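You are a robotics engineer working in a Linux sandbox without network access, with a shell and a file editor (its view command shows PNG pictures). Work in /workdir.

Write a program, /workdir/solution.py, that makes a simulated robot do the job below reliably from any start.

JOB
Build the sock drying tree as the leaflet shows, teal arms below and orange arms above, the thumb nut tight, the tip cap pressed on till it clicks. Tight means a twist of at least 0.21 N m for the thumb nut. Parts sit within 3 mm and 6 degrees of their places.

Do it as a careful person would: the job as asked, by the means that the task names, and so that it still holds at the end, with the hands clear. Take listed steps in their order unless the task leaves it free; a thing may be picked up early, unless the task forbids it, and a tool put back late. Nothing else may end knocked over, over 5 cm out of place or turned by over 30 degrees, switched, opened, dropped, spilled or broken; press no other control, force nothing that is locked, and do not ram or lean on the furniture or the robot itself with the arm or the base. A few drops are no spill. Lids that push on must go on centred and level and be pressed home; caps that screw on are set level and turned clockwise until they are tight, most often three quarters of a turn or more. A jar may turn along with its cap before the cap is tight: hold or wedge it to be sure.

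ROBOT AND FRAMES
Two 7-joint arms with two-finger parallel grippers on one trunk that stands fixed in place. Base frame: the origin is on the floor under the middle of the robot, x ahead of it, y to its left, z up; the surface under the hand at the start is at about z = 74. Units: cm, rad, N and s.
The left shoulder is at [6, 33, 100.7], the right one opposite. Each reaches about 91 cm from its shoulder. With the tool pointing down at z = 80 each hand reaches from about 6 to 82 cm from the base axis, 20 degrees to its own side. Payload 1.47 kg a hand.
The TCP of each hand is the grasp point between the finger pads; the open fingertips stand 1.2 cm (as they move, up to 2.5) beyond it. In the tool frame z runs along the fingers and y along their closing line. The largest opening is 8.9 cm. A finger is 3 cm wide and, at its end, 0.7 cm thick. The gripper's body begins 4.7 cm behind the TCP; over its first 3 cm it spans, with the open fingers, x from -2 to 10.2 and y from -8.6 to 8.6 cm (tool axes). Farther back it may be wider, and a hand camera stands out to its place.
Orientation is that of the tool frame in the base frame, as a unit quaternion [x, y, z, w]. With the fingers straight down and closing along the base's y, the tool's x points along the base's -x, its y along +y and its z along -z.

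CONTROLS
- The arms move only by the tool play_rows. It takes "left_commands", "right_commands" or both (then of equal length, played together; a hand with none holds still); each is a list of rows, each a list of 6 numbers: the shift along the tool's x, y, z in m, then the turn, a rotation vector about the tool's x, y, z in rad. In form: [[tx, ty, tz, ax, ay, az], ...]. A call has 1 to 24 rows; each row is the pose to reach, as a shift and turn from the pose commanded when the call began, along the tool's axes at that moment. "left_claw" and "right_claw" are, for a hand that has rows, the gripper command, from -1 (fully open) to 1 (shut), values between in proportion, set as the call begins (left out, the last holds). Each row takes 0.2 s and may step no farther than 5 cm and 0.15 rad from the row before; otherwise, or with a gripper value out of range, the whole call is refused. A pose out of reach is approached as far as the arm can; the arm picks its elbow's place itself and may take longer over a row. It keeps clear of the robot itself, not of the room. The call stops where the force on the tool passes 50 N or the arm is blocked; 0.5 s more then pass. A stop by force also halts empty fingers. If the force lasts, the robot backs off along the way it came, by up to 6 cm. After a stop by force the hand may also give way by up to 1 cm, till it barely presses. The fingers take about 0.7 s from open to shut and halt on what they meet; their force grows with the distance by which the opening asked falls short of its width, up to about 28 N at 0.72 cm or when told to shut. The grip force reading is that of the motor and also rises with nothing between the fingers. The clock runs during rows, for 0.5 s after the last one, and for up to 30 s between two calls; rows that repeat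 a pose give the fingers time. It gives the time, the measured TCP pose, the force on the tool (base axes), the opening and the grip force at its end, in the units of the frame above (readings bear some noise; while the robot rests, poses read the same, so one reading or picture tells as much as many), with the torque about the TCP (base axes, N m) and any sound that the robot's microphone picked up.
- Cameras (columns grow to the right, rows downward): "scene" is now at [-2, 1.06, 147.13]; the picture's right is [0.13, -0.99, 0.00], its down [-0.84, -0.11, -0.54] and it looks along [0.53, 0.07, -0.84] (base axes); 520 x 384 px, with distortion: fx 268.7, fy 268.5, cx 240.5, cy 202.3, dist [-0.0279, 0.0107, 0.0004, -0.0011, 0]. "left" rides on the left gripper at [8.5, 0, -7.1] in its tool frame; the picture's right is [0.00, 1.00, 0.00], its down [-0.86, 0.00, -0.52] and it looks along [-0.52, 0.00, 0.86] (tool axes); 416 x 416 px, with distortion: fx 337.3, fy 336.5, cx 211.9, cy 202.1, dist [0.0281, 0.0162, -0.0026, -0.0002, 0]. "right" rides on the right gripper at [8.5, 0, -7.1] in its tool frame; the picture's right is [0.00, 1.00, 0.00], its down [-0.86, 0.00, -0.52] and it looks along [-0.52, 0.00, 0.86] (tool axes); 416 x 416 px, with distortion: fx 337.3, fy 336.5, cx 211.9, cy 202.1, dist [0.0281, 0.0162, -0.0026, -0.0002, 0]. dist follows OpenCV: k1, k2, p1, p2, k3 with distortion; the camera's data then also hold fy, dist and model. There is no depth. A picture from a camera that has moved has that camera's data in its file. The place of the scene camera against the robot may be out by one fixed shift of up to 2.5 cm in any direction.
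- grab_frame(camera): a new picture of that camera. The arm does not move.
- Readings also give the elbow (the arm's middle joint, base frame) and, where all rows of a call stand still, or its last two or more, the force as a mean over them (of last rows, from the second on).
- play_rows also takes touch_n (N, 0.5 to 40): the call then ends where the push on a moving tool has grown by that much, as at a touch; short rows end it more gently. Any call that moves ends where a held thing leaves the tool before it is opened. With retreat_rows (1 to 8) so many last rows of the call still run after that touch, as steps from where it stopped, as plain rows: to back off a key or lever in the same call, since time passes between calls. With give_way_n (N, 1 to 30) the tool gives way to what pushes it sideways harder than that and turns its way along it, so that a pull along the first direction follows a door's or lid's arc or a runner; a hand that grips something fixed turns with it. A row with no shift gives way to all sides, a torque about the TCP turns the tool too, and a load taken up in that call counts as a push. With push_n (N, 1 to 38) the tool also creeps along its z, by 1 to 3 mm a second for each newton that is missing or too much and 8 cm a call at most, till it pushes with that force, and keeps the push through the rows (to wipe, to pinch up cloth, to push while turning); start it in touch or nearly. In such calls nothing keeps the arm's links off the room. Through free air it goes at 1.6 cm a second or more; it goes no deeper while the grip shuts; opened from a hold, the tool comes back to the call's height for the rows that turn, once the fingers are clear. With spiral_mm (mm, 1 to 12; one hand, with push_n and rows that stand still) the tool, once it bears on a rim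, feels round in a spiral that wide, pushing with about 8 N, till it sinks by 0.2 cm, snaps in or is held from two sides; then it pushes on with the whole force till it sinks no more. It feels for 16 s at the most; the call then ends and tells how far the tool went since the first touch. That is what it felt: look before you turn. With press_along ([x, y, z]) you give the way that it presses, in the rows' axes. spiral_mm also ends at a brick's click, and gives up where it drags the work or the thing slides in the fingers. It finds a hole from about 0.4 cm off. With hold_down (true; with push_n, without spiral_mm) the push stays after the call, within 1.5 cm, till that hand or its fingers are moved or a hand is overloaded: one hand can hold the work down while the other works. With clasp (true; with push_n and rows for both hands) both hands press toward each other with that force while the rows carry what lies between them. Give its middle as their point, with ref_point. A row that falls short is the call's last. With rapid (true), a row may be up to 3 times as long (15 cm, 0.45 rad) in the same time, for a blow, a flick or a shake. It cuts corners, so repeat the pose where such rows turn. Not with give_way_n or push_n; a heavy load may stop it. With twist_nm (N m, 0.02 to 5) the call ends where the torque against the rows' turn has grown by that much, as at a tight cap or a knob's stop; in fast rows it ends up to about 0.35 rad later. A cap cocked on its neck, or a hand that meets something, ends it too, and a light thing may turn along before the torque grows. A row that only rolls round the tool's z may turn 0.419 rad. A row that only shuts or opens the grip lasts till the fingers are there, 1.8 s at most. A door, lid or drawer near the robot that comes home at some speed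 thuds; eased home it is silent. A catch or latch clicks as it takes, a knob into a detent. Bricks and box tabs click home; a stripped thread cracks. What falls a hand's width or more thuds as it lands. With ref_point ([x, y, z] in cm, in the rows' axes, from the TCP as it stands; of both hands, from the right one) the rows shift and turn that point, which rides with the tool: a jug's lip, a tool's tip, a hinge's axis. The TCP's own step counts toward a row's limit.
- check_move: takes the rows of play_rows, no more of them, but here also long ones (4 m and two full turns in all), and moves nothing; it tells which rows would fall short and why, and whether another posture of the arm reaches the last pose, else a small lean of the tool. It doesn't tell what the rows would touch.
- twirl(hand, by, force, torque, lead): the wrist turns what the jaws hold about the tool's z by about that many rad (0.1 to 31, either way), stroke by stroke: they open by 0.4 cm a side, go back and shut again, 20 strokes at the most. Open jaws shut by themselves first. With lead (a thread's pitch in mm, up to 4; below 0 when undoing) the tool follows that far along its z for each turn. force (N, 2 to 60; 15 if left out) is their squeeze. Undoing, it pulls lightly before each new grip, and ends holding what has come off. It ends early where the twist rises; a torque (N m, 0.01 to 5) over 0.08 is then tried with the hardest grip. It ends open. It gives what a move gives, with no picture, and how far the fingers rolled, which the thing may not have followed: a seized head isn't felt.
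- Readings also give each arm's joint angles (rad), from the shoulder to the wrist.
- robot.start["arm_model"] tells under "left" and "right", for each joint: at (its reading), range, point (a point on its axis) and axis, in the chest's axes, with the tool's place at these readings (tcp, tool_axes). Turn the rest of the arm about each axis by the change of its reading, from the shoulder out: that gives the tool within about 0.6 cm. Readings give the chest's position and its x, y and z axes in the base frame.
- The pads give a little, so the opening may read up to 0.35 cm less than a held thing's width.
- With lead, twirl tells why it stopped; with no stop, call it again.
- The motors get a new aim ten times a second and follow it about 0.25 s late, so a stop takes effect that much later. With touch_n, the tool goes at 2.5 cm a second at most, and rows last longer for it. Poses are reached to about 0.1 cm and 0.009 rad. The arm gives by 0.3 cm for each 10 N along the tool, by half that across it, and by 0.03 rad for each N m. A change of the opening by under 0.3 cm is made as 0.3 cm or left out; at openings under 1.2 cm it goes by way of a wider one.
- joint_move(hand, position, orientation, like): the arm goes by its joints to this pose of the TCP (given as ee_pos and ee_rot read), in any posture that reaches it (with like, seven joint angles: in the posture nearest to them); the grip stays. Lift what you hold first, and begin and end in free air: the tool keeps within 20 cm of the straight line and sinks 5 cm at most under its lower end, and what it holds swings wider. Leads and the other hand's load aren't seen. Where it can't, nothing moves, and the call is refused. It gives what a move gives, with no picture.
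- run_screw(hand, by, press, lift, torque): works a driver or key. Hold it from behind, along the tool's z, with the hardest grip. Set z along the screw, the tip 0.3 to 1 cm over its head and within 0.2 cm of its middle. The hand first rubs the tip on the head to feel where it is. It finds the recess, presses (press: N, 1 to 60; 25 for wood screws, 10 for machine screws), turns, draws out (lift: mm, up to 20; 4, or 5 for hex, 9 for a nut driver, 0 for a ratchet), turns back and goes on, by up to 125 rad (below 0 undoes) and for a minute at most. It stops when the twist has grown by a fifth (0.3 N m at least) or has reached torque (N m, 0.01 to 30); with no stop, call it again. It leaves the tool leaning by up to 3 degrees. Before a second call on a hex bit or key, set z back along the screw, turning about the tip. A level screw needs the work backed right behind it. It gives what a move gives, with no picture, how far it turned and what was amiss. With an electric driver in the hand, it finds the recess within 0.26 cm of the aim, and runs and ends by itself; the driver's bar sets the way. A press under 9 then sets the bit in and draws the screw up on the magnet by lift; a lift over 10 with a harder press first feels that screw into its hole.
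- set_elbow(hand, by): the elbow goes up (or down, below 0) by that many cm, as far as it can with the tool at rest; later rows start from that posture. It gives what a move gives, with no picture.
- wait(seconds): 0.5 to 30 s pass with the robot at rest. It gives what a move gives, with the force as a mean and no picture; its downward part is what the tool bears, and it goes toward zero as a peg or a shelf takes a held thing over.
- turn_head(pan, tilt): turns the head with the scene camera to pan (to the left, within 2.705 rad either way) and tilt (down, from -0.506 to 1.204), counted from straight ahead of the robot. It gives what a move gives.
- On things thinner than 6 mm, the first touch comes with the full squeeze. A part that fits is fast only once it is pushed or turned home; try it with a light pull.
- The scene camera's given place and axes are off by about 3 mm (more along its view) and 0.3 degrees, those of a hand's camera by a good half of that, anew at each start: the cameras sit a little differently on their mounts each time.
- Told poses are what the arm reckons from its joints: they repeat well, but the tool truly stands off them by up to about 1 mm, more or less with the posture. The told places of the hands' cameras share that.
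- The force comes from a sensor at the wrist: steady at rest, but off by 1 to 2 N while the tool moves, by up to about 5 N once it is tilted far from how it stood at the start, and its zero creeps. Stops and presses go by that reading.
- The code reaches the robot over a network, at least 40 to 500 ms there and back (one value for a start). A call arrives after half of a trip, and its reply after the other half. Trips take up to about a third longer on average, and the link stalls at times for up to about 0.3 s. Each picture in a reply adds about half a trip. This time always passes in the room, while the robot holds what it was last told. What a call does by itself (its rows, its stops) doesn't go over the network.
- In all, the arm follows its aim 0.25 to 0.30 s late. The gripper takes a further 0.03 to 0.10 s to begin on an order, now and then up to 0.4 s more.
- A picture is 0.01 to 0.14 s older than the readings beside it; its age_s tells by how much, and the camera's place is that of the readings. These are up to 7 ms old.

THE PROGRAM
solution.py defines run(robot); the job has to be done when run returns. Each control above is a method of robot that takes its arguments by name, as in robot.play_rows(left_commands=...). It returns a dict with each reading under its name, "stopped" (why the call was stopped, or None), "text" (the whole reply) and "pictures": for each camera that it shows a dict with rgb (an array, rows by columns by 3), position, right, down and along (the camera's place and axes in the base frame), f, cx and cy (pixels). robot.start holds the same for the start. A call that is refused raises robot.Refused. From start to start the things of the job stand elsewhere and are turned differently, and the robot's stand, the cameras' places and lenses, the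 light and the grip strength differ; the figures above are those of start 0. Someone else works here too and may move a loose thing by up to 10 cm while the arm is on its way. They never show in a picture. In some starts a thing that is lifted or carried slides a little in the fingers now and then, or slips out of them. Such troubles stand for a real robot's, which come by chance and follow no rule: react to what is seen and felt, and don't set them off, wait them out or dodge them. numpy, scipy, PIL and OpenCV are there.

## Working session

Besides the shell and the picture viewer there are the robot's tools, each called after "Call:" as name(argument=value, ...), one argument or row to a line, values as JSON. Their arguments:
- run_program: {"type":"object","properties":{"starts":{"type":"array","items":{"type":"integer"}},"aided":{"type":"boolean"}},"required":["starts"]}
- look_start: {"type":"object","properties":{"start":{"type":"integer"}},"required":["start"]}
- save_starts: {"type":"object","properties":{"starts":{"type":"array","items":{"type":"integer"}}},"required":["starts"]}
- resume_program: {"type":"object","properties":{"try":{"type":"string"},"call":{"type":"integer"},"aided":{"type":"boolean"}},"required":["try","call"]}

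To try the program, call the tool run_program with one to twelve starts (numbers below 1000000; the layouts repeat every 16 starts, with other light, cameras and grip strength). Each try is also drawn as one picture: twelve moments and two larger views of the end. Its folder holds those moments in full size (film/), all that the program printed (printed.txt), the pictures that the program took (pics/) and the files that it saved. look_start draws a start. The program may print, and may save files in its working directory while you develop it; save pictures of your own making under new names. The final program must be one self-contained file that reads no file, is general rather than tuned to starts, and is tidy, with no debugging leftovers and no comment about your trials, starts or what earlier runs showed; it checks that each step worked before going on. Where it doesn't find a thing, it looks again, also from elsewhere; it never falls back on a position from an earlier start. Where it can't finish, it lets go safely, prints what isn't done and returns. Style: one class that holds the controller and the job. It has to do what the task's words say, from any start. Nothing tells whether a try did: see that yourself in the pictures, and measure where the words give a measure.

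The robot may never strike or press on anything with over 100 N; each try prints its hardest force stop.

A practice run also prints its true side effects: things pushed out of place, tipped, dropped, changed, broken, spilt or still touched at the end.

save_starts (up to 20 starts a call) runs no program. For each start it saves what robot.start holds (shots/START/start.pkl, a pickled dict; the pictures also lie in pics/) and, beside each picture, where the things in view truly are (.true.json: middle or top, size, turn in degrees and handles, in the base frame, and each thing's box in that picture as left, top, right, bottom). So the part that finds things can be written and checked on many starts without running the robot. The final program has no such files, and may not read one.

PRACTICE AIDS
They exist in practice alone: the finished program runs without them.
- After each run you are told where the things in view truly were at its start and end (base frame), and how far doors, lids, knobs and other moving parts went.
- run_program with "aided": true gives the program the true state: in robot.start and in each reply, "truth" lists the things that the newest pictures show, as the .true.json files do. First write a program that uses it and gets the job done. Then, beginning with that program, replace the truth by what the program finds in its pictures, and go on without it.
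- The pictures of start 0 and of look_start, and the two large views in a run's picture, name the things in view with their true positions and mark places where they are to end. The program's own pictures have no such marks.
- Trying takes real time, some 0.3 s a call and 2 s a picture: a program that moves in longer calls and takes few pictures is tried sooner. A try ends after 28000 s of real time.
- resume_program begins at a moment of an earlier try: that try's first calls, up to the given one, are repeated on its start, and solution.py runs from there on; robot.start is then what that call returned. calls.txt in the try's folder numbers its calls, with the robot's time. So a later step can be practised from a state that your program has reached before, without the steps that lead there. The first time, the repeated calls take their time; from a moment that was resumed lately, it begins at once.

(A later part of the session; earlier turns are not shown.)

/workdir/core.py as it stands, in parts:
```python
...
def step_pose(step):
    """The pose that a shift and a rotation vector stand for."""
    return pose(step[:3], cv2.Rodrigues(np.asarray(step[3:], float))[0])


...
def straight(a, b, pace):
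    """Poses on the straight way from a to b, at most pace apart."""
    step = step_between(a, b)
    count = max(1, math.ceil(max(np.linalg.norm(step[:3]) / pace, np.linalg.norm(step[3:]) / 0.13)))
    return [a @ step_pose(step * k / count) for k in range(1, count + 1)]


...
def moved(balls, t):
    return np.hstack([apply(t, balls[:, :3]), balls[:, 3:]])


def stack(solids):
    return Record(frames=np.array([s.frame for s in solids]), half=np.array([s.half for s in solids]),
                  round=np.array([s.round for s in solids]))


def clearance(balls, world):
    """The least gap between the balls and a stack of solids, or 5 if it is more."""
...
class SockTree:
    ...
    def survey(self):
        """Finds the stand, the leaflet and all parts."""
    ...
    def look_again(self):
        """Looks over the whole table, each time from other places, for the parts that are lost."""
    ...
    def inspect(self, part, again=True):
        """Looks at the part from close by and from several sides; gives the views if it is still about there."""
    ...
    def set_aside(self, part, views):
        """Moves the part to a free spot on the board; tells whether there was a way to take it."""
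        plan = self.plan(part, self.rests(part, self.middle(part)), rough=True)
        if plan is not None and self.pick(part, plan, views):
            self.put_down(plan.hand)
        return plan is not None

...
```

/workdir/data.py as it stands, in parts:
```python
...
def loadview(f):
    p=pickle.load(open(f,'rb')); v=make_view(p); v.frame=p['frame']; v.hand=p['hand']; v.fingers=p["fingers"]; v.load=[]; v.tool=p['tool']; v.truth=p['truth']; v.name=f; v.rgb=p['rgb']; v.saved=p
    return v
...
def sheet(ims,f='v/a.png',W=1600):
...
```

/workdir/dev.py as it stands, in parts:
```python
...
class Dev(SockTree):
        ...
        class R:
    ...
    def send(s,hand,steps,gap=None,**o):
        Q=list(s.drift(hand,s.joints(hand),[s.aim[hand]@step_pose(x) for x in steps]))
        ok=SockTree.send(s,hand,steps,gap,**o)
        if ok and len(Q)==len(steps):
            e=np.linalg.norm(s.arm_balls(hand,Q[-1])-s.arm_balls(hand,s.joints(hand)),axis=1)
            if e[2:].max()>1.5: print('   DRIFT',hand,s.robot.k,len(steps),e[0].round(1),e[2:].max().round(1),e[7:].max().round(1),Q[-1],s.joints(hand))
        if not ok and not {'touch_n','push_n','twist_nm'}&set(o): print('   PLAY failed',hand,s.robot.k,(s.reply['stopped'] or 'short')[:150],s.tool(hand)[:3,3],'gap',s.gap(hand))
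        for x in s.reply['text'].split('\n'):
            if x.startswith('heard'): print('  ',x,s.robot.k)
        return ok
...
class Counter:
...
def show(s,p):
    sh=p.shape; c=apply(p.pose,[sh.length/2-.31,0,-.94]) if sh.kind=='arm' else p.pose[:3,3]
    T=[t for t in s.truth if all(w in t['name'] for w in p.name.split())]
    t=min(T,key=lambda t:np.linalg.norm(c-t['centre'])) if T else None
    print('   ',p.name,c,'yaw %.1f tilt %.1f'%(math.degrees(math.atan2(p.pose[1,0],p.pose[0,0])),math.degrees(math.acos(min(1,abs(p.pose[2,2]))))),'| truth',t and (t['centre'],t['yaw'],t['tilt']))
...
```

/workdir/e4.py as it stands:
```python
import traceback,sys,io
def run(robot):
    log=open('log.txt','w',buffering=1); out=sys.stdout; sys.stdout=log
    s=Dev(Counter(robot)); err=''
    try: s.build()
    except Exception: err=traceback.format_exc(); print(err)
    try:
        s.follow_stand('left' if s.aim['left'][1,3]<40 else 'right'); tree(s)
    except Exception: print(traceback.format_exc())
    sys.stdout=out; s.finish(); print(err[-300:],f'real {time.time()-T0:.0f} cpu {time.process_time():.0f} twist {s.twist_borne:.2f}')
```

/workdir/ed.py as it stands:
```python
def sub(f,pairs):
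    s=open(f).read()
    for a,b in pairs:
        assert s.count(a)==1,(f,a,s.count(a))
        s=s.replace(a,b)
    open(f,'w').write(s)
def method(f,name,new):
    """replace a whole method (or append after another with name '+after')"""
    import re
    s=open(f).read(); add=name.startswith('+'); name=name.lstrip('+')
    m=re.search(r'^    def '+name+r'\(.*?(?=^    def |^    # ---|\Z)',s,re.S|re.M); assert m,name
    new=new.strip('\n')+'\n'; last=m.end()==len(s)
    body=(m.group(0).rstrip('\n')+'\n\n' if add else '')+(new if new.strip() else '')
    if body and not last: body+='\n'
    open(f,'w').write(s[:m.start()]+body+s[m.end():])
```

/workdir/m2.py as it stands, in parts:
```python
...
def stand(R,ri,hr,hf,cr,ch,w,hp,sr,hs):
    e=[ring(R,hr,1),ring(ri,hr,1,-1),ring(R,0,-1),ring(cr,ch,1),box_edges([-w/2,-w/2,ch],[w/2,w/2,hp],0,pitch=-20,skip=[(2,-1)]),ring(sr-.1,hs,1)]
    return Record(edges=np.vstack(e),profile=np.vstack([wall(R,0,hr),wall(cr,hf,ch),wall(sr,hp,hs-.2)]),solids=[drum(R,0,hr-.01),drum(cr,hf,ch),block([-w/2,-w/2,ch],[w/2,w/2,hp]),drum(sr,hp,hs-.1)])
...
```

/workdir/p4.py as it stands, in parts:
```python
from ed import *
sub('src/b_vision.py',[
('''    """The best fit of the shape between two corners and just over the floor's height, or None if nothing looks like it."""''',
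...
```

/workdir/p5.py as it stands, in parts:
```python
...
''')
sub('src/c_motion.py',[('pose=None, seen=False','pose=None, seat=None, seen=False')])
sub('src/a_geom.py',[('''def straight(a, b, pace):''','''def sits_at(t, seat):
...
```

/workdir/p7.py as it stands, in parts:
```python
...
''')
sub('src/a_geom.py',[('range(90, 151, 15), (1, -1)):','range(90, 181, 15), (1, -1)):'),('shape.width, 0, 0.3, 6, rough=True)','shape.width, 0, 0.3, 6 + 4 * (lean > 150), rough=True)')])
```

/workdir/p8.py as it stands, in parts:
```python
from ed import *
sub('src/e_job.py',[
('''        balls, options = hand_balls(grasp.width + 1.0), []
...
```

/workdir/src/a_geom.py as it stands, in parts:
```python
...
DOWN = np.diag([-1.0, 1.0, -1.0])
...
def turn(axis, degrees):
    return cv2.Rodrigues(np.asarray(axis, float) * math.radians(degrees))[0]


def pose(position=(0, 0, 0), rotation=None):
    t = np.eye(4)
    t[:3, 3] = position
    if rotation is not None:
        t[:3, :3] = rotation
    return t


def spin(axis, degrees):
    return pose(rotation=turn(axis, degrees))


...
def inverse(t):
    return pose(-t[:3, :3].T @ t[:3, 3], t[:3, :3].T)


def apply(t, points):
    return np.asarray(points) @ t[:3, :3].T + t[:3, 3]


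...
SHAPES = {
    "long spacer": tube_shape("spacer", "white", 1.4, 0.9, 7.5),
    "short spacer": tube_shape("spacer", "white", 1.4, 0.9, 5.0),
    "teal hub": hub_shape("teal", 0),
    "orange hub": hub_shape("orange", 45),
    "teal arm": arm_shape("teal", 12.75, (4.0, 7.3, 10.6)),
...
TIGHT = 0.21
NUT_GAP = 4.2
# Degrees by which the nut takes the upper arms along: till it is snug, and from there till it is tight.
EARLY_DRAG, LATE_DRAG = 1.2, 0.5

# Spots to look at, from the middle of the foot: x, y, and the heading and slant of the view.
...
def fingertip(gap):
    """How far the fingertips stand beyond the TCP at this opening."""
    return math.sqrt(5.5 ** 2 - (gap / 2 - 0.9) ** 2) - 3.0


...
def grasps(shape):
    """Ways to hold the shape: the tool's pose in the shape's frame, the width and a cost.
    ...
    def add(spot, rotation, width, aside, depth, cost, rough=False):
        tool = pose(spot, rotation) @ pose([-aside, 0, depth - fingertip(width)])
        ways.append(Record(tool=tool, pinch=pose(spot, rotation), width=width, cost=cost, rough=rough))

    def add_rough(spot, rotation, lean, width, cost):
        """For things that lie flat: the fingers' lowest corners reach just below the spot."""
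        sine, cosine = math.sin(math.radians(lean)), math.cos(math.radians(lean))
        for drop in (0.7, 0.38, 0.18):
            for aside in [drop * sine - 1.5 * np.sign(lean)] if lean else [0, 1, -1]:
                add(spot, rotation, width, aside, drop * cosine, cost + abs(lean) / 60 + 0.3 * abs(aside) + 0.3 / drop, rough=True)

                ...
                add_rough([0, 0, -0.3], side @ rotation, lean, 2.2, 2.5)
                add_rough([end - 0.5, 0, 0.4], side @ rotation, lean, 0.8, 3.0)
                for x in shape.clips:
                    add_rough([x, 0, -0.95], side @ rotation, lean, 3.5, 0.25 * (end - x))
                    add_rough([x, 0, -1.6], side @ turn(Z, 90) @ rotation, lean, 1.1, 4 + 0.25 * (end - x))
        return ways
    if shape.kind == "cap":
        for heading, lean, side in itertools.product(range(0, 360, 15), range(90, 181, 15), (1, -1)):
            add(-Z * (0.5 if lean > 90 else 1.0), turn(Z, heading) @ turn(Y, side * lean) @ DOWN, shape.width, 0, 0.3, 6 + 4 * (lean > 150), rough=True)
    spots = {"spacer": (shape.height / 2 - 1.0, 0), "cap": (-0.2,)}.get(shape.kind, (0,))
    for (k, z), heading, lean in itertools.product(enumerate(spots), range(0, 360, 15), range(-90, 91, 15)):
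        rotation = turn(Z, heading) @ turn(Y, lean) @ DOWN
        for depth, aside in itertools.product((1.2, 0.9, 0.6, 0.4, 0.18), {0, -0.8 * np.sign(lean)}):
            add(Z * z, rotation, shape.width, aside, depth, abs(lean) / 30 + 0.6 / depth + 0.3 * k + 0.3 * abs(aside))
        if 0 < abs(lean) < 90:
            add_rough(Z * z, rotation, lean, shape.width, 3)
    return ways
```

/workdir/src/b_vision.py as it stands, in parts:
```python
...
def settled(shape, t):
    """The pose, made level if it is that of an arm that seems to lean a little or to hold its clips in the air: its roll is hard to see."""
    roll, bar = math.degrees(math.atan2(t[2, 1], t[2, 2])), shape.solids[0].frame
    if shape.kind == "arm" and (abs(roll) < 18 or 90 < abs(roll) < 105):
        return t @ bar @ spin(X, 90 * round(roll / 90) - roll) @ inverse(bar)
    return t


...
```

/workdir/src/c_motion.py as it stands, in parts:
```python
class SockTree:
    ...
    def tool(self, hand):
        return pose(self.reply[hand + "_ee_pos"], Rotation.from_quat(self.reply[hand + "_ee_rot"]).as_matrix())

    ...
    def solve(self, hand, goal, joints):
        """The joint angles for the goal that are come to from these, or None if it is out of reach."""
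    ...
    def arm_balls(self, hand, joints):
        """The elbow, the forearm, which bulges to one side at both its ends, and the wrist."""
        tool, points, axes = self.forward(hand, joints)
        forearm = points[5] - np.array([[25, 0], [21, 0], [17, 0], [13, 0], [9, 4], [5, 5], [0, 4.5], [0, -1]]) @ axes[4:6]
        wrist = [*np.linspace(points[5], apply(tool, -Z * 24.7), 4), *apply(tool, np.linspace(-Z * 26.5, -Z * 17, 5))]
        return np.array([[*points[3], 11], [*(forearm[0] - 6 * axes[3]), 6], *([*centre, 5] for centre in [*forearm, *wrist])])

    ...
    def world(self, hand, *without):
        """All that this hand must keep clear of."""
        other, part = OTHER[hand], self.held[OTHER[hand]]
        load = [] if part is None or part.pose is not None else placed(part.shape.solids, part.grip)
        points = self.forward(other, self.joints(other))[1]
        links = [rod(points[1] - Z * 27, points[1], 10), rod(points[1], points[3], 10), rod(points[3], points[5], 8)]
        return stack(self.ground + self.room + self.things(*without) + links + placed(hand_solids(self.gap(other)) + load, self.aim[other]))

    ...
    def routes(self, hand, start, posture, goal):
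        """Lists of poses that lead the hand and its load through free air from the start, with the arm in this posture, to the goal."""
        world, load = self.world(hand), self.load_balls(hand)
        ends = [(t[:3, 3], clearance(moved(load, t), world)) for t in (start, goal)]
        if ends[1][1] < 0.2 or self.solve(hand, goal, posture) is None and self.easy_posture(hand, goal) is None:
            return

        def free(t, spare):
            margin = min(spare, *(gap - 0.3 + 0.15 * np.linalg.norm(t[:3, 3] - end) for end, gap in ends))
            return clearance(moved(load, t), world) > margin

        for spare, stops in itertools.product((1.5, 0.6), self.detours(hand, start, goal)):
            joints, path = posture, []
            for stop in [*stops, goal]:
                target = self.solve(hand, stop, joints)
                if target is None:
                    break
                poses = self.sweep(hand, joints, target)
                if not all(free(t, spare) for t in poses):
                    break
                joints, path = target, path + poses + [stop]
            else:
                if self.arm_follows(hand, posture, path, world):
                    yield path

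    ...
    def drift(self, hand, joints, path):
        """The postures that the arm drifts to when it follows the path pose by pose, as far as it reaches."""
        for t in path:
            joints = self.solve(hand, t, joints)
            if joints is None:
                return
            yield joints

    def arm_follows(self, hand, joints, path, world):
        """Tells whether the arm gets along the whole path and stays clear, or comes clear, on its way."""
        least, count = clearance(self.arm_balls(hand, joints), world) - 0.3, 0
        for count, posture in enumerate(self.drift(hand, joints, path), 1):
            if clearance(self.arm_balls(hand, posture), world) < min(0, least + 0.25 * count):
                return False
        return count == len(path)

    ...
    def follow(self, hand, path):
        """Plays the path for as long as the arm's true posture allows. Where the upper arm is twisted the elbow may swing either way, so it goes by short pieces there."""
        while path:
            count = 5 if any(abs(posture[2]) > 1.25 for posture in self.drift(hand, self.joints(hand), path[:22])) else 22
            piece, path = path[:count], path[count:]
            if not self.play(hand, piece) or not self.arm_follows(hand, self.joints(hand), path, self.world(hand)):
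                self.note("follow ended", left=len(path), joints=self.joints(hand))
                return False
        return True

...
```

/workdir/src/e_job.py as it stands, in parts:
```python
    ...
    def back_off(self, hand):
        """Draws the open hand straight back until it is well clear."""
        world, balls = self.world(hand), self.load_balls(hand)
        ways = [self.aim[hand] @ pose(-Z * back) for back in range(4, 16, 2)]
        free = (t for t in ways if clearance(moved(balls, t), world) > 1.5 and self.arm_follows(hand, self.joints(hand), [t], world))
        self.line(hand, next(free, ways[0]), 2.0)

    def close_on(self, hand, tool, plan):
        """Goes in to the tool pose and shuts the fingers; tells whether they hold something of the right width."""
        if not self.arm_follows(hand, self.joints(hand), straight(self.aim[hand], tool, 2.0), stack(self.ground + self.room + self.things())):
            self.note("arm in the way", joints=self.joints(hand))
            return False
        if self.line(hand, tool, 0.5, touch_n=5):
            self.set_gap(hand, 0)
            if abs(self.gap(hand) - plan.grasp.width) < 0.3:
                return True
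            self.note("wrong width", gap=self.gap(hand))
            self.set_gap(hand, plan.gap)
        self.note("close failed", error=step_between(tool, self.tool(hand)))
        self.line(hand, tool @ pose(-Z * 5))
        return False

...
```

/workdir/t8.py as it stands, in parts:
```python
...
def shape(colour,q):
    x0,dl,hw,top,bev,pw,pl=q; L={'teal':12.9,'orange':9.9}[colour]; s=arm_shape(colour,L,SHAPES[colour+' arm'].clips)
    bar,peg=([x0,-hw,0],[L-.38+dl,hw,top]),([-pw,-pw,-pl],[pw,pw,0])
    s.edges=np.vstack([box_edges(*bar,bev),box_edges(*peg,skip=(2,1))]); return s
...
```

```bash
cd /workdir && cat > /tmp/e2.py <<'E'
from ed import *
sub('src/a_geom.py',[('''0, 0.3, 6 + 4 * (lean > 150), rough=True)
''','''0, 0.3, 6 + 4 * (lean > 150), rough=True)
        for (skew, width), lean, heading, side in itertools.product(SKEW_WIDTHS.items(), range(0, 360, 15), (90, -90), (1, -1)):
            add(-Z * 0.2 * (skew < 90), turn(Z, heading) @ turn(X, side * skew) @ turn(Y, lean) @ DOWN, width, 0, 0.4, 7, rough=True)
'''),
('''NUT_GAP = 4.2
''','''NUT_GAP = 4.2
# How wide the cap is from the rim to the dome, by the angle between that line and the rim's plane.
SKEW_WIDTHS = {25: 2.45, 45: 2.55, 65: 2.45, 90: 2.1}
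''')])
sub('src/b_vision.py',[('''    """The pose, made level if it is that of an arm that seems to lean a little or to hold its clips in the air: its roll is hard to see."""
''','''    """The pose, made level where its roll is hard to see: on a round part that lies, and on an arm that seems to lean a little or to hold its clips in the air."""
    if shape.kind in ("spacer", "cap") and abs(t[2, 2]) < 0.7:
        return t @ spin(Z, -math.degrees(math.atan2(t[2, 0], t[2, 1])))
''')])
E
PYTHONPATH=. python3 /tmp/e2.py && python3 mk.py e4.py && python3 -c "
from data import *
print(settled(SHAPES['tip cap'],pose([1,2,3],turn(Z,33)@turn(X,88)@turn(Z,71))))
sh=SHAPES['tip cap']
P=np.array([[r*math.cos(a),r*math.sin(a),z] for r,z in [(1,-1.05),*sh.profile[:,:2]] for a in np.arange(0,6.28,.05)])
for g in grasps(sh):
    if g.cost==7:
        q=apply(inverse(g.tool),P); a,b=q[q[:,1].argmin()],q[q[:,1].argmax()]
        if abs(g.tool[1,2])>.99 or abs(abs(g.tool[1,2])-.707)<.01 and g.tool[1,2]<0 and g.tool[1,0]>0: print(g.width,a-Z*fingertip(g.width),b-Z*fingertip(g.width))
" | awk 'NR<5||NR%3==0'; timeout 550 python3 t53.py 036_start81 15 60
```

```text
[[ 0.84 -0.02  0.54  1.  ]
 [ 0.54  0.03 -0.84  2.  ]
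 [ 0.    1.    0.03  3.  ]
 [ 0.    0.    0.    1.  ]]
2.45 [ 0.3 -1.2 -0.4] [-0.35  1.27 -0.39]
2.45 [-0.25 -1.27 -0.65] [ 0.21  1.2  -0.18]
2.45 [-0.3 -1.2 -0.4] [ 0.35  1.27 -0.41]
2.45 [ 0.24 -1.27 -0.15] [-0.21  1.2  -0.61]
2.55 [ 0.1  -1.27 -0.4 ] [ 0.11  1.31 -0.39]
2.55 [ 0.07 -1.31 -0.33] [ 0.06  1.27 -0.33]
2.55 [-0.1  -1.27 -0.4 ] [-0.11  1.31 -0.41]
2.55 [-0.08 -1.31 -0.47] [-0.07  1.27 -0.47]
2.45 [-0.09 -1.27 -0.4 ] [ 0.55  1.19 -0.39]
2.45 [ 0.39 -1.19 -0.01] [-0.07  1.27 -0.46]
2.45 [ 0.09 -1.27 -0.4 ] [-0.55  1.19 -0.41]
2.45 [-0.39 -1.19 -0.78] [ 0.06  1.27 -0.34]
2.1 [-0.03 -1.05 -0.4 ] [-1.    1.05 -0.4 ]
2.1 [ 0.71 -1.05  0.31] [ 0.02  1.05 -0.38]
2.1 [ 0.03 -1.05 -0.4 ] [ 1.    1.05 -0.4 ]
2.1 [ 0.71 -1.05  0.31] [ 0.02  1.05 -0.38]
r 16.0 a 97 roll 90 axis 179 t 4
r 10.9 a 152 roll 90 axis 128 t 4
r 7.1 a 241 roll 90 axis 70 t 5
r 12.4 a 359 roll 90 axis 84 t 3
r 11.1 a 175 roll 90 axis 71 t 3
r 9.5 a 224 roll 90 axis 76 t 4
r 14.1 a 191 roll 90 axis 2 t 3
r 12.9 a 264 roll 90 axis 161 t 3
r 6.8 a 262 roll 90 axis 161 t 5
r 15.0 a 93 roll 90 axis 84 t 3
r 12.1 a 28 roll 90 axis 117 t 5
r 10.5 a 253 roll 90 axis 63 t 4
r 13.1 a 176 roll 90 axis 13 t 3
r 11.1 a 97 roll 90 axis 124 t 4
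r 11.2 a 66 roll 90 axis 161 t 5
r 15.2 a 70 roll 90 axis 29 t 3
r 6.0 a 353 roll 90 axis 122 t 5
r 11.3 a 68 roll 90 axis 85 t 4
r 5.4 a 180 roll 90 axis 178 t 5
r 13.6 a 183 roll 90 axis 121 t 4
r 15.2 a 71 roll 90 axis 130 t 4
r 9.5 a 130 roll 90 axis 110 t 4
r 14.7 a 41 roll 90 axis 50 t 4
r 13.0 a 353 roll 90 axis 88 t 3
r 14.2 a 271 roll 90 axis 170 t 4
r 5.4 a 171 roll 0 axis 9 t 11
tip cap 26 of 60
```

```bash
cd /workdir && cat > /tmp/e3.py <<'E'
from ed import *
sub('src/a_geom.py',[('''        for (skew, width), lean, heading, side in itertools.product(SKEW_WIDTHS.items(), range(0, 360, 15), (90, -90), (1, -1)):
            add(-Z * 0.2 * (skew < 90), turn(Z, heading) @ turn(X, side * skew) @ turn(Y, lean) @ DOWN, width, 0, 0.4, 7, rough=True)
''','''    for heading, lean in itertools.product(range(0, 360, 15), range(-75, 76, 15)):
        lying = turn(X, -90) @ turn(Z, heading) @ turn(Y, lean) @ DOWN
        across, _, along = np.abs(lying[:, 1])
        if shape.kind == "cap":
            add_rough(-Z * 0.25 * across, lying, lean, across + 1.45 * along + math.hypot(across, 0.65 * along), 4 + 2 * along)
        elif shape.kind == "spacer" and heading % 90 == 0:
            for z in [0] if along > 0.5 else [0, shape.height / 2 - 1, 1 - shape.height / 2]:
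                add_rough(Z * z, lying, lean, across * shape.width + along * shape.height, 4 + 2 * along)
'''),
('''# How wide the cap is from the rim to the dome, by the angle between that line and the rim's plane.
SKEW_WIDTHS = {25: 2.45, 45: 2.55, 65: 2.45, 90: 2.1}
''','')])
E
PYTHONPATH=. python3 /tmp/e3.py && python3 mk.py e4.py && (timeout 550 python3 t53.py 036_start81 15 60 > o1.txt & timeout 550 python3 t53.py 036_start81 7 30 > o2.txt; wait; cat o1.txt o2.txt)
```

```text
r 7.1 a 241 roll 90 axis 70 t 7
r 9.5 a 224 roll 90 axis 76 t 7
r 6.8 a 262 roll 90 axis 161 t 7
r 12.1 a 28 roll 90 axis 117 t 8
r 11.1 a 97 roll 90 axis 124 t 7
r 6.0 a 353 roll 90 axis 122 t 8
r 5.4 a 180 roll 90 axis 178 t 7
r 9.5 a 130 roll 90 axis 110 t 5
r 5.4 a 171 roll 0 axis 9 t 10
tip cap 9 of 60
r 4.9 a 137 roll 90 axis 108 t 10
r 11.1 a 97 roll 90 axis 124 t 8
short spacer 2 of 30
```

```bash
cd /workdir && cat > /tmp/e4.py <<'E'
from ed import *
sub('src/a_geom.py',[('''        across, _, along = np.abs(lying[:, 1])
''','''        across, _, along = np.abs(lying[:, 1]).round(3)
''')])
E
PYTHONPATH=. python3 /tmp/e4.py; cat > e24.py <<'E'
import traceback,sys
def run(robot):
    global grasps
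    G=grasps; s=Dev(Counter(robot)); s.survey()
    for name,cases in (('tip cap',((0.7,0),(0.5,45),(1.0,30),(0.87,60),(0.26,60),(0.7,60),(0,60))),('short spacer',((1,30),(0,60))),('long spacer',((1,30),(0,60)))):
        part=[p for p in s.parts if p.name==name][0]
        for al,lean in cases:
            if part.pose is None or abs(part.pose[2,2])>.5: break
            views=s.inspect(part); show(s,part); part.misses=[]
            if not views: break
            grasps=lambda sh:[g for g in G(sh) if g.rough and abs(g.tool[1,1])<1e-6 and abs(abs(g.tool[2,1])-al)<.03 and abs(-g.tool[1,2]-math.cos(math.radians(lean)))<.01]
            print('CASE',name,al,lean,s.set_aside(part,views)); grasps=G
E
python3 mk.py e24.py
```

```text
(no output)
```

Call:
run_program(
  starts=[22,38],
  aided=true,
)

```text
start 22: the program ran to its end; ended at 654 s after 289 calls; force stops 0; side effects: none; picture: runs/039_start22/film.png
truly, at the start (base frame, cm): long spacer middle [53.4, 20.9, 78.9], turned 151.0 degrees; teal hub middle [49.6, 40.0, 76.0], turned -93.0 degrees; teal clip arm middle [26.7, 34.0, 77.6], turned -80.0 degrees; teal clip arm middle [37.6, 37.8, 76.9], turned -179.0 degrees; teal clip arm middle [36.3, 28.3, 77.5], turned 90.0 degrees; teal clip arm middle [40.8, 28.3, 77.5], turned 90.0 degrees; lock disc middle [49.3, 27.7, 76.3], turned -90.0 degrees; short spacer middle [58.2, 0.3, 75.4], turned 96.0 degrees; orange hub middle [54.9, -35.6, 75.7], turned -124.0 degrees; orange clip arm middle [27.3, -20.3, 77.5], turned -90.0 degrees; orange clip arm middle [31.8, -20.3, 77.5], turned -90.0 degrees; orange clip arm middle [27.6, -31.1, 76.9], turned -150.0 degrees; orange clip arm middle [44.6, -18.5, 76.9], turned -89.0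 degrees; lock disc middle [49.3, -21.3, 76.3], turned -90.0 degrees; thumb nut middle [26.8, 8.4, 75.9], turned 153.0 degrees; yellow tip cap middle [21.5, 22.2, 75.0], turned -107.0 degrees
truly, at the end (base frame, cm): long spacer middle [53.4, 20.9, 78.9], turned 151.0 degrees; teal hub middle [49.6, 40.0, 76.0], turned -93.0 degrees; teal clip arm middle [26.7, 33.9, 77.5], turned -80.0 degrees; teal clip arm middle [37.6, 37.8, 76.9], turned -179.0 degrees; teal clip arm middle [36.3, 28.3, 77.5], turned 90.0 degrees; teal clip arm middle [40.8, 28.3, 77.5], turned 90.0 degrees; lock disc middle [49.3, 27.7, 76.3], turned -90.0 degrees; short spacer middle [27.8, -9.8, 77.7], turned -15.0 degrees; orange hub middle [54.9, -35.6, 75.7], turned -124.0 degrees; orange clip arm middle [27.3, -20.3, 77.5], turned -90.0 degrees; orange clip arm middle [31.8, -20.3, 77.5], turned -90.0 degrees; orange clip arm middle [27.6, -31.1, 76.9], turned -150.0 degrees; orange clip arm middle [44.6, -18.5, 76.9], turned -89.0 degrees; lock disc middle [49.3, -21.3, 76.3], turned -90.0 degrees; thumb nut middle [26.8, 8.4, 75.9], turned 153.0 degrees; yellow tip cap middle [31.9, 18.3, 76.2], turned -136.0 degrees
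rue
    tip cap [21.59 22.2  75.02] yaw -106.1 tilt 88.5 | truth ([21.5, 22.2, 75.0], -107.0, 90)
 206/61 pick name=tip cap hand=right at=[21.59 22.2 75.02] grasp=[-0.05 2.73 0] tilt=90 cost=11.32
 222/62 grip views=1 match=0.67 count=33 change=[-0 -0.01 -0.02 -0.53 1.33 -0]
 231/62 put down name=tip cap at=[31.93 18.31 76.24]
CASE tip cap 1.0 30 True
 248/68 come near at=[33.33 19.66 94.58]
   slow travel True 6 [33.33 19.66 94.58]
    tip cap [31.92 18.24 76.27] yaw -135.3 tilt 88.5 | truth ([31.9, 18.3, 76.2], -136.0, 90)
CASE tip cap 0.87 60 False
   slow travel False 21 [32.91 15.55 89.19]
   slow travel False 19 [32.26 17.33 86.48]
   slow travel False 19 [33.95 16.22 89.19]
   slow travel False 20 [32.61 17.56 86.48]
    tip cap [31.94 18.22 76.22] yaw -135.1 tilt 88.8 | truth ([31.9, 18.3, 76.2], -136.0, 90)
 359/153 pick name=tip cap hand=right at=[31.94 18.22 76.22] grasp=[-0.36 2.17 -1.6] tilt=147 cost=11.29
 373/154 close failed error=[0.07 0.02 -0.95 0.27 -0.47 -0.1]
CASE tip cap 0.26 60 True
 384/155 follow ended left=34 joints=[-1.58 -0.4 1.92 2.06 0.28 1.13 -0.76]
    tip cap [31.93 18.26 76.27] yaw -136.1 tilt 88.5 | truth ([31.9, 18.3, 76.2], -136.0, 90)
 397/160 pick name=tip cap hand=right at=[31.93 18.26 76.27] grasp=[0.99 2.36 -1.17] tilt=128 cost=14.46
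 414/162 arm in the way joints=[0.2 0.42 0.69 2.35 2.2 0.57 -2.89]
CASE tip cap 0.7 60 True
   slow travel False 4 [31.91 18.27 89.44]
   slow travel False 12 [33.74 19.23 94.54]
   slow travel False 4 [31.94 18.23 89.44]
   slow travel False 14 [33.19 19.87 94.54]
 477/204 come near at=[33.96 18.42 94.54]
   slow travel True 4 [33.96 18.42 94.54]
    tip cap [31.92 18.23 76.25] yaw -135.9 tilt 88.7 | truth ([31.9, 18.3, 76.2], -136.0, 90)
CASE tip cap 0 60 False
    short spacer [58.3   0.27 75.37] yaw 95.5 tilt 90.0 | truth ([58.2, 0.3, 75.4], 96.0, 90)
 491/209 pick name=short spacer hand=right at=[58.3 0.27 75.37] grasp=[-0.17 2.33 0] tilt=90 cost=10.79
 511/210 grip views=1 match=0.87 count=47 change=[-0.08 -0.04 -0.01 0.38 -0.44 -0.01]
 522/210 put down name=short spacer at=[30.06 -11.85 76.49]
CASE short spacer 1 30 True
    short spacer [ 30.04 -11.77  76.49] yaw 90.9 tilt 89.9 | truth ([30.0, -11.8, 76.6], 91.0, 90)
 529/212 pick name=short spacer hand=right at=[30.04 -11.77 76.49] grasp=[-0 1.84 1.4] tilt=30 cost=11.84
 551/213 grip views=1 match=0.81 count=36 change=[0 -0.05 0 3.61 -0.07 0]
 561/213 put down name=short spacer at=[27.9 -9.71 77.7]
CASE short spacer 0 60 True

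start 38: the program ran to its end; ended at 544 s after 275 calls; force stops 0; side effects: none; picture: runs/039_start38/film.png
truly, at the start (base frame, cm): long spacer middle [53.4, 20.9, 78.9], turned 151.0 degrees; teal hub middle [49.6, 40.0, 76.0], turned -93.0 degrees; teal clip arm middle [26.7, 34.0, 77.6], turned -80.0 degrees; teal clip arm middle [37.6, 37.8, 76.9], turned -179.0 degrees; teal clip arm middle [36.3, 28.3, 77.5], turned 90.0 degrees; teal clip arm middle [40.8, 28.3, 77.5], turned 90.0 degrees; lock disc middle [49.3, 27.7, 76.3], turned -90.0 degrees; short spacer middle [58.2, 0.3, 75.4], turned 96.0 degrees; orange hub middle [54.9, -35.6, 75.7], turned -124.0 degrees; orange clip arm middle [27.3, -20.3, 77.5], turned -90.0 degrees; orange clip arm middle [31.8, -20.3, 77.5], turned -90.0 degrees; orange clip arm middle [27.6, -31.1, 76.9], turned -150.0 degrees; orange clip arm middle [44.6, -18.5, 76.9], turned -89.0 degrees; lock disc middle [49.3, -21.3, 76.3], turned -90.0 degrees; thumb nut middle [26.8, 8.4, 75.9], turned 153.0 degrees; yellow tip cap middle [21.5, 22.2, 75.0], turned -107.0 degrees
truly, at the end (base frame, cm): long spacer middle [53.4, 20.9, 78.9], turned 151.0 degrees; teal hub middle [49.6, 40.0, 76.0], turned -93.0 degrees; teal clip arm middle [26.7, 33.9, 77.5], turned -80.0 degrees; teal clip arm middle [37.6, 37.8, 76.9], turned -179.0 degrees; teal clip arm middle [36.3, 28.3, 77.5], turned 90.0 degrees; teal clip arm middle [40.8, 28.3, 77.5], turned 90.0 degrees; lock disc middle [49.3, 27.7, 76.3], turned -90.0 degrees; short spacer middle [27.6, -9.6, 77.7], turned -15.0 degrees; orange hub middle [54.9, -35.6, 75.7], turned -124.0 degrees; orange clip arm middle [27.3, -20.3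, 77.5], turned -90.0 degrees; orange clip arm middle [31.8, -20.3, 77.5], turned -90.0 degrees; orange clip arm middle [27.6, -31.1, 76.9], turned -150.0 degrees; orange clip arm middle [44.6, -18.5, 76.9], turned -89.0 degrees; lock disc middle [49.3, -21.3, 76.3], turned -90.0 degrees; thumb nut middle [26.8, 8.4, 75.9], turned 153.0 degrees; yellow tip cap middle [21.5, 22.2, 75.0], turned -107.0 degrees
    tip cap [21.41 22.26 75.01] yaw -107.5 tilt 89.2 | truth ([21.5, 22.2, 75.0], -107.0, 90)
CASE tip cap 0.7 0 False
 139/44 follow ended left=22 joints=[-0.23 -0.43 0.29 1.94 0.04 1.47 -1.61]
    tip cap [21.44 22.26 75.09] yaw -106.0 tilt 88.6 | truth ([21.5, 22.2, 75.0], -107.0, 90)
 148/48 pick name=tip cap hand=right at=[21.44 22.26 75.09] grasp=[-0.35 2.44 -0.82] tilt=128 cost=9.89
 164/51 arm in the way joints=[0.71 1.38 0.95 0.67 -0.26 1.8 -2.13]
CASE tip cap 0.5 45 True
 167/51 follow ended left=14 joints=[-0.29 0.68 1.22 1.46 -0.06 1.83 -2.05]
    tip cap [21.44 22.24 75.07] yaw -106.1 tilt 87.7 | truth ([21.5, 22.2, 75.0], -107.0, 90)
CASE tip cap 1.0 30 False
    tip cap [21.44 22.24 75.04] yaw -106.7 tilt 88.6 | truth ([21.5, 22.2, 75.0], -107.0, 90)
CASE tip cap 0.87 60 False
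 238/66 follow ended left=14 joints=[-0.4 -0.23 1.15 1.8 -0.02 1.29 0.05]
    tip cap [21.43 22.25 75.04] yaw -106.6 tilt 88.8 | truth ([21.5, 22.2, 75.0], -107.0, 90)
CASE tip cap 0.26 60 False
 249/69 follow ended left=21 joints=[-0.12 0.2 1.35 1.88 -0.28 1.29 1.27]
 264/72 follow ended left=16 joints=[-0.33 -0.31 0.93 1.82 0.03 1.33 -0.3]
    tip cap [21.41 22.26 74.99] yaw -106.8 tilt 88.8 | truth ([21.5, 22.2, 75.0], -107.0, 90)
CASE tip cap 0.7 60 False
    tip cap [21.41 22.24 75.05] yaw -107.0 tilt 88.0 | truth ([21.5, 22.2, 75.0], -107.0, 90)
CASE tip cap 0 60 False
    short spacer [58.2   0.29 75.36] yaw 95.5 tilt 89.8 | truth ([58.2, 0.3, 75.4], 96.0, 90)
 307/83 pick name=short spacer hand=right at=[58.2 0.29 75.36] grasp=[-0.17 2.33 0] tilt=90 cost=10.58
 328/84 grip views=1 match=1.00 count=48 change=[-0.01 0 0.01 -0.03 -0.43 0]
 336/84 put down name=short spacer at=[29.67 -11.65 76.52]
CASE short spacer 1 30 True
    short spacer [ 29.6  -11.56  76.57] yaw 90.2 tilt 89.8 | truth ([29.7, -11.6, 76.6], 90.0, 90)
 343/86 pick name=short spacer hand=right at=[29.6 -11.56 76.57] grasp=[-0 2.16 1.4] tilt=30 cost=12.00
 364/87 grip views=1 match=0.89 count=38 change=[0.01 -0.04 0.01 -0.37 -0.07 -0]
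 373/87 put down name=short spacer at=[27.63 -9.74 77.63]
CASE short spacer 0 60 True
```

```bash
cd /workdir && head -20 runs/039_start22/printed.txt; cat > /tmp/e5.py <<'E'
from ed import *
method('src/c_motion.py','drift','''    def drift(self, hand, path, joints=None):
        """The arm's posture now, or the one given, and those that it drifts to as it follows the path, as far as it reaches."""
        postures = [self.joints(hand) if joints is None else joints]
        for t in path:
            joints = self.solve(hand, t, postures[-1])
            if joints is None:
                break
            postures.append(joints)
        return postures
''')
method('src/c_motion.py','arm_follows','''    def arm_clear(self, hand, postures, world):
        """Tells whether the arm stays clear, or comes clear, as it goes through these postures."""
        least = clearance(self.arm_balls(hand, postures[0]), world) - 0.3
        return all(clearance(self.arm_balls(hand, q), world) > min(0, least + 0.25 * k) for k, q in enumerate(postures))
''')
sub('src/c_motion.py',[('''                if self.arm_follows(hand, posture, path, world):
''','''                postures = self.drift(hand, path, posture)
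                if len(postures) > len(path) and self.arm_clear(hand, postures, world):
'''),
('self.drift(hand, self.joints(hand), path[:22])','self.drift(hand, path[:22])'),
('self.arm_follows(hand, self.joints(hand), path, self.world(hand))','self.arm_clear(hand, self.drift(hand, path), self.world(hand))')])
sub('src/e_job.py',[('self.arm_follows(hand, self.joints(hand), straight(self.aim[hand], tool, 2.0), stack(','self.arm_clear(hand, self.drift(hand, straight(self.aim[hand], tool, 2.0)), stack('),
('''        free = (t for t in ways if clearance(moved(balls, t), world) > 1.5 and self.arm_follows(hand, self.joints(hand), [t], world))
''','''        now, *postures = self.drift(hand, ways)
        free = (t for t, q in zip(ways, postures) if clearance(moved(balls, t), world) > 1.5 and self.arm_clear(hand, [now, q], world))
''')])
sub('dev.py',[('Q=list(s.drift(hand,s.joints(hand),[s.aim[hand]@step_pose(x) for x in steps]))','Q=s.drift(hand,[s.aim[hand]@step_pose(x) for x in steps])[1:]')])
E
PYTHONPATH=. python3 /tmp/e5.py; python3 mk.py e24.py; grep -n arm_follows src/*; python3 - <<'E'
from data import *
fs=sorted(glob.glob('runs/039_start22/*.pkl')); ims=[]
for f in fs[20:]:
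    v=loadview(f)
    if v.hand and (v.tool[2,2]>-.8 or v.saved['held']): print(f,v.tool[:3,3],v.tool[:3,2],v.tool[:3,0]); ims.append(v.rgb[::-1,::-1,::-1])
sheet(ims,W=1700)
E
```

```text
 22/1 follow ended left=6 joints=[-0.83 -0.43 1.48 1.8 0.26 1.43 1.59]
   slow travel True 4 [ 38.17 -28.57 102.91]
 128/41 follow ended left=14 joints=[-0.4 -0.23 1.16 1.8 -0.03 1.29 0.06]
    tip cap [21.53 22.29 74.89] yaw -104.3 tilt 87.2 | truth ([21.5, 22.2, 75.0], -107.0, 90)
CASE tip cap 0.7 0 False
 138/45 follow ended left=21 joints=[-0.12 0.21 1.35 1.88 -0.3 1.29 1.27]
    tip cap [21.58 22.22 74.94] yaw -107.0 tilt 88.6 | truth ([21.5, 22.2, 75.0], -107.0, 90)
 167/53 pick name=tip cap hand=right at=[21.58 22.22 74.94] grasp=[-0.35 2.44 -0.82] tilt=128 cost=9.94
 183/55 arm in the way joints=[0.74 1.32 0.76 0.7 -0.09 1.77 -2.18]
CASE tip cap 0.5 45 True
    tip cap [21.59 22.2  75.02] yaw -106.1 tilt 88.5 | truth ([21.5, 22.2, 75.0], -107.0, 90)
 206/61 pick name=tip cap hand=right at=[21.59 22.2 75.02] grasp=[-0.05 2.73 0] tilt=90 cost=11.32
 222/62 grip views=1 match=0.67 count=33 change=[-0 -0.01 -0.02 -0.53 1.33 -0]
 231/62 put down name=tip cap at=[31.93 18.31 76.24]
CASE tip cap 1.0 30 True
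 248/68 come near at=[33.33 19.66 94.58]
   slow travel True 6 [33.33 19.66 94.58]
    tip cap [31.92 18.24 76.27] yaw -135.3 tilt 88.5 | truth ([31.9, 18.3, 76.2], -136.0, 90)
CASE tip cap 0.87 60 False
   slow travel False 21 [32.91 15.55 89.19]
runs/039_start22/025_right.pkl [26.08 23.05 80.79] [-0.71 -0.15 -0.69] [-0.67 -0.17  0.72]
runs/039_start22/029_right.pkl [32.01 18.36 83.55] [ 0.36  0.35 -0.87] [0.61 0.62 0.5 ]
runs/039_start22/034_right.pkl [37.14 15.14 80.78] [-0.75  0.44 -0.48] [-0.42  0.24  0.87]
runs/039_start22/037_right.pkl [32.09 12.38 81.02] [ 0.01  0.88 -0.48] [0.02 0.48 0.88]
runs/039_start22/043_right.pkl [ 29.97 -11.97  83.29] [ 0.   -0.5  -0.87] [-0.    0.87 -0.5 ]
runs/039_start22/046_right.pkl [ 35.71 -11.72  80.84] [-0.87 -0.01 -0.5 ] [-0.5  -0.01  0.87]
runs/039_start22/047_right.pkl [27.93 -7.88 83.32] [-0.   -0.5  -0.87] [-0.    0.87 -0.5 ]
```

View /workdir/v/a.png

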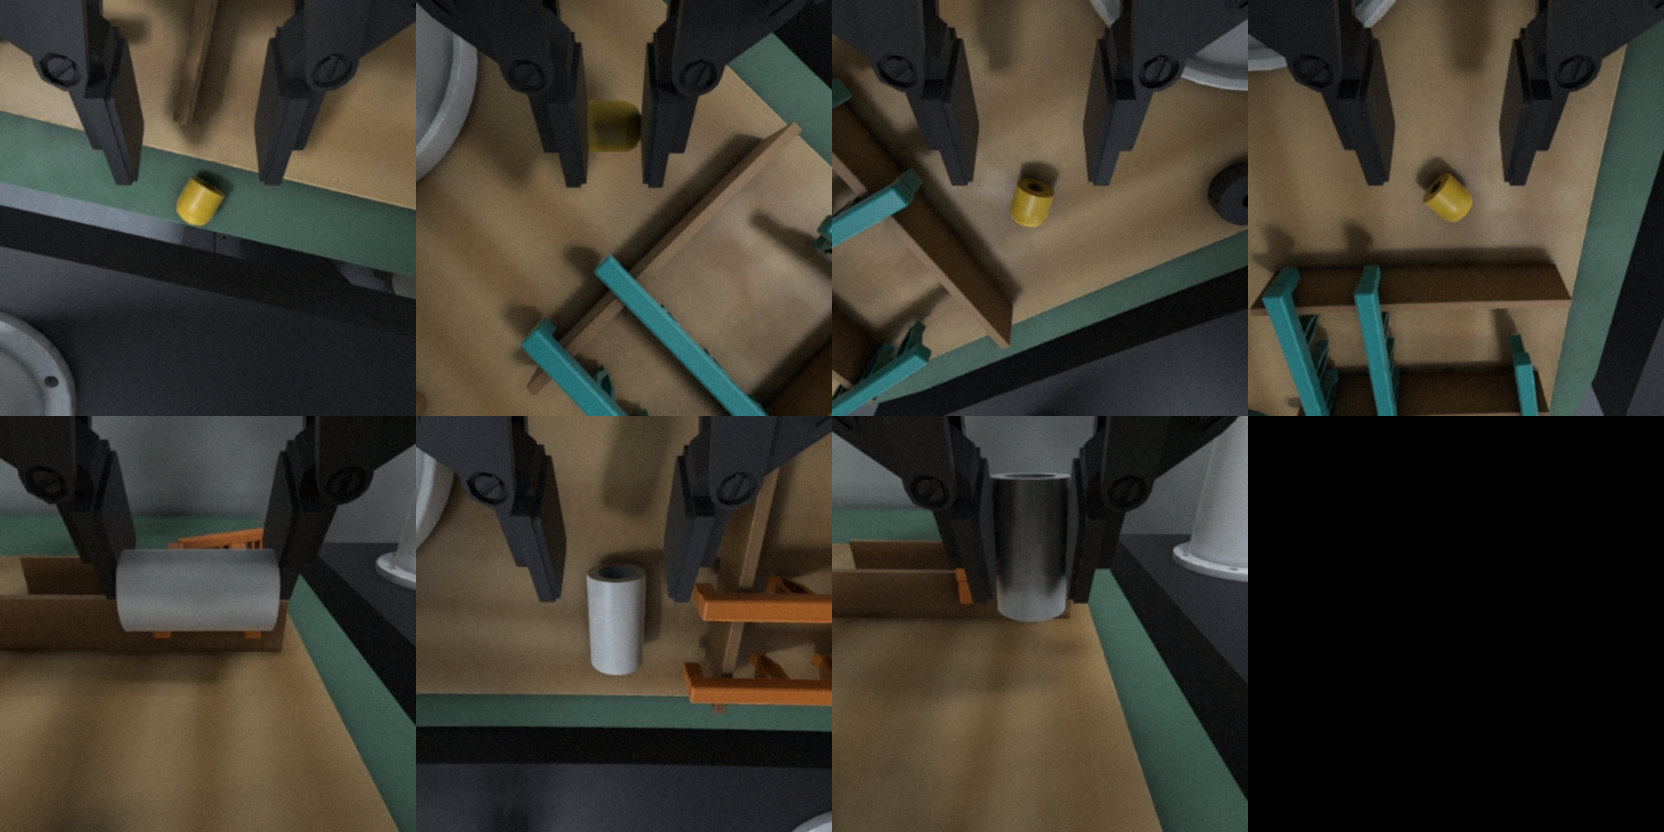

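```bash
cd /workdir && sed -i 's/self.note("close failed", error=step_between(tool, self.tool(hand)))/self.note("close failed", error=step_between(tool, self.tool(hand)), force=self.force(hand), stop=self.reply["stopped"])/' src/e_job.py && cat > e24.py <<'E'
import traceback,sys
def run(robot):
    global grasps
    log=open('log.txt','w',buffering=1); out=sys.stdout; sys.stdout=log
    G=grasps; s=Dev(Counter(robot)); s.survey()
    part=s.parts[-1]; R=s.rests
    s.rests=lambda p,near:[t for t in R(p,s.stand[:3,3]+[10,-12,0]) if abs(t[2,2])<.5]
    for al,lean in ((-1,0),(0.7,0),(0.5,45),(0.87,60),(0.26,60),(0.7,60),(0,60),(0.97,45),(0.5,75),(0.7,30),(0.87,15)):
        views=s.inspect(part)
        if not views: s.look_again(); views=s.inspect(part)
        show(s,part); part.misses=[]
        if abs(part.pose[2,2])<.5 and al>=0: grasps=lambda sh:[g for g in G(sh) if g.rough and abs(g.tool[1,1])<1e-6 and abs(abs(g.tool[2,1])-al)<.03 and abs(-g.tool[1,2]-math.cos(math.radians(lean)))<.01]
        print('CASE',al,lean,s.set_aside(part,views)); grasps=G
    sys.stdout=out
E
python3 mk.py e24.py
```

```text
(no output)
```

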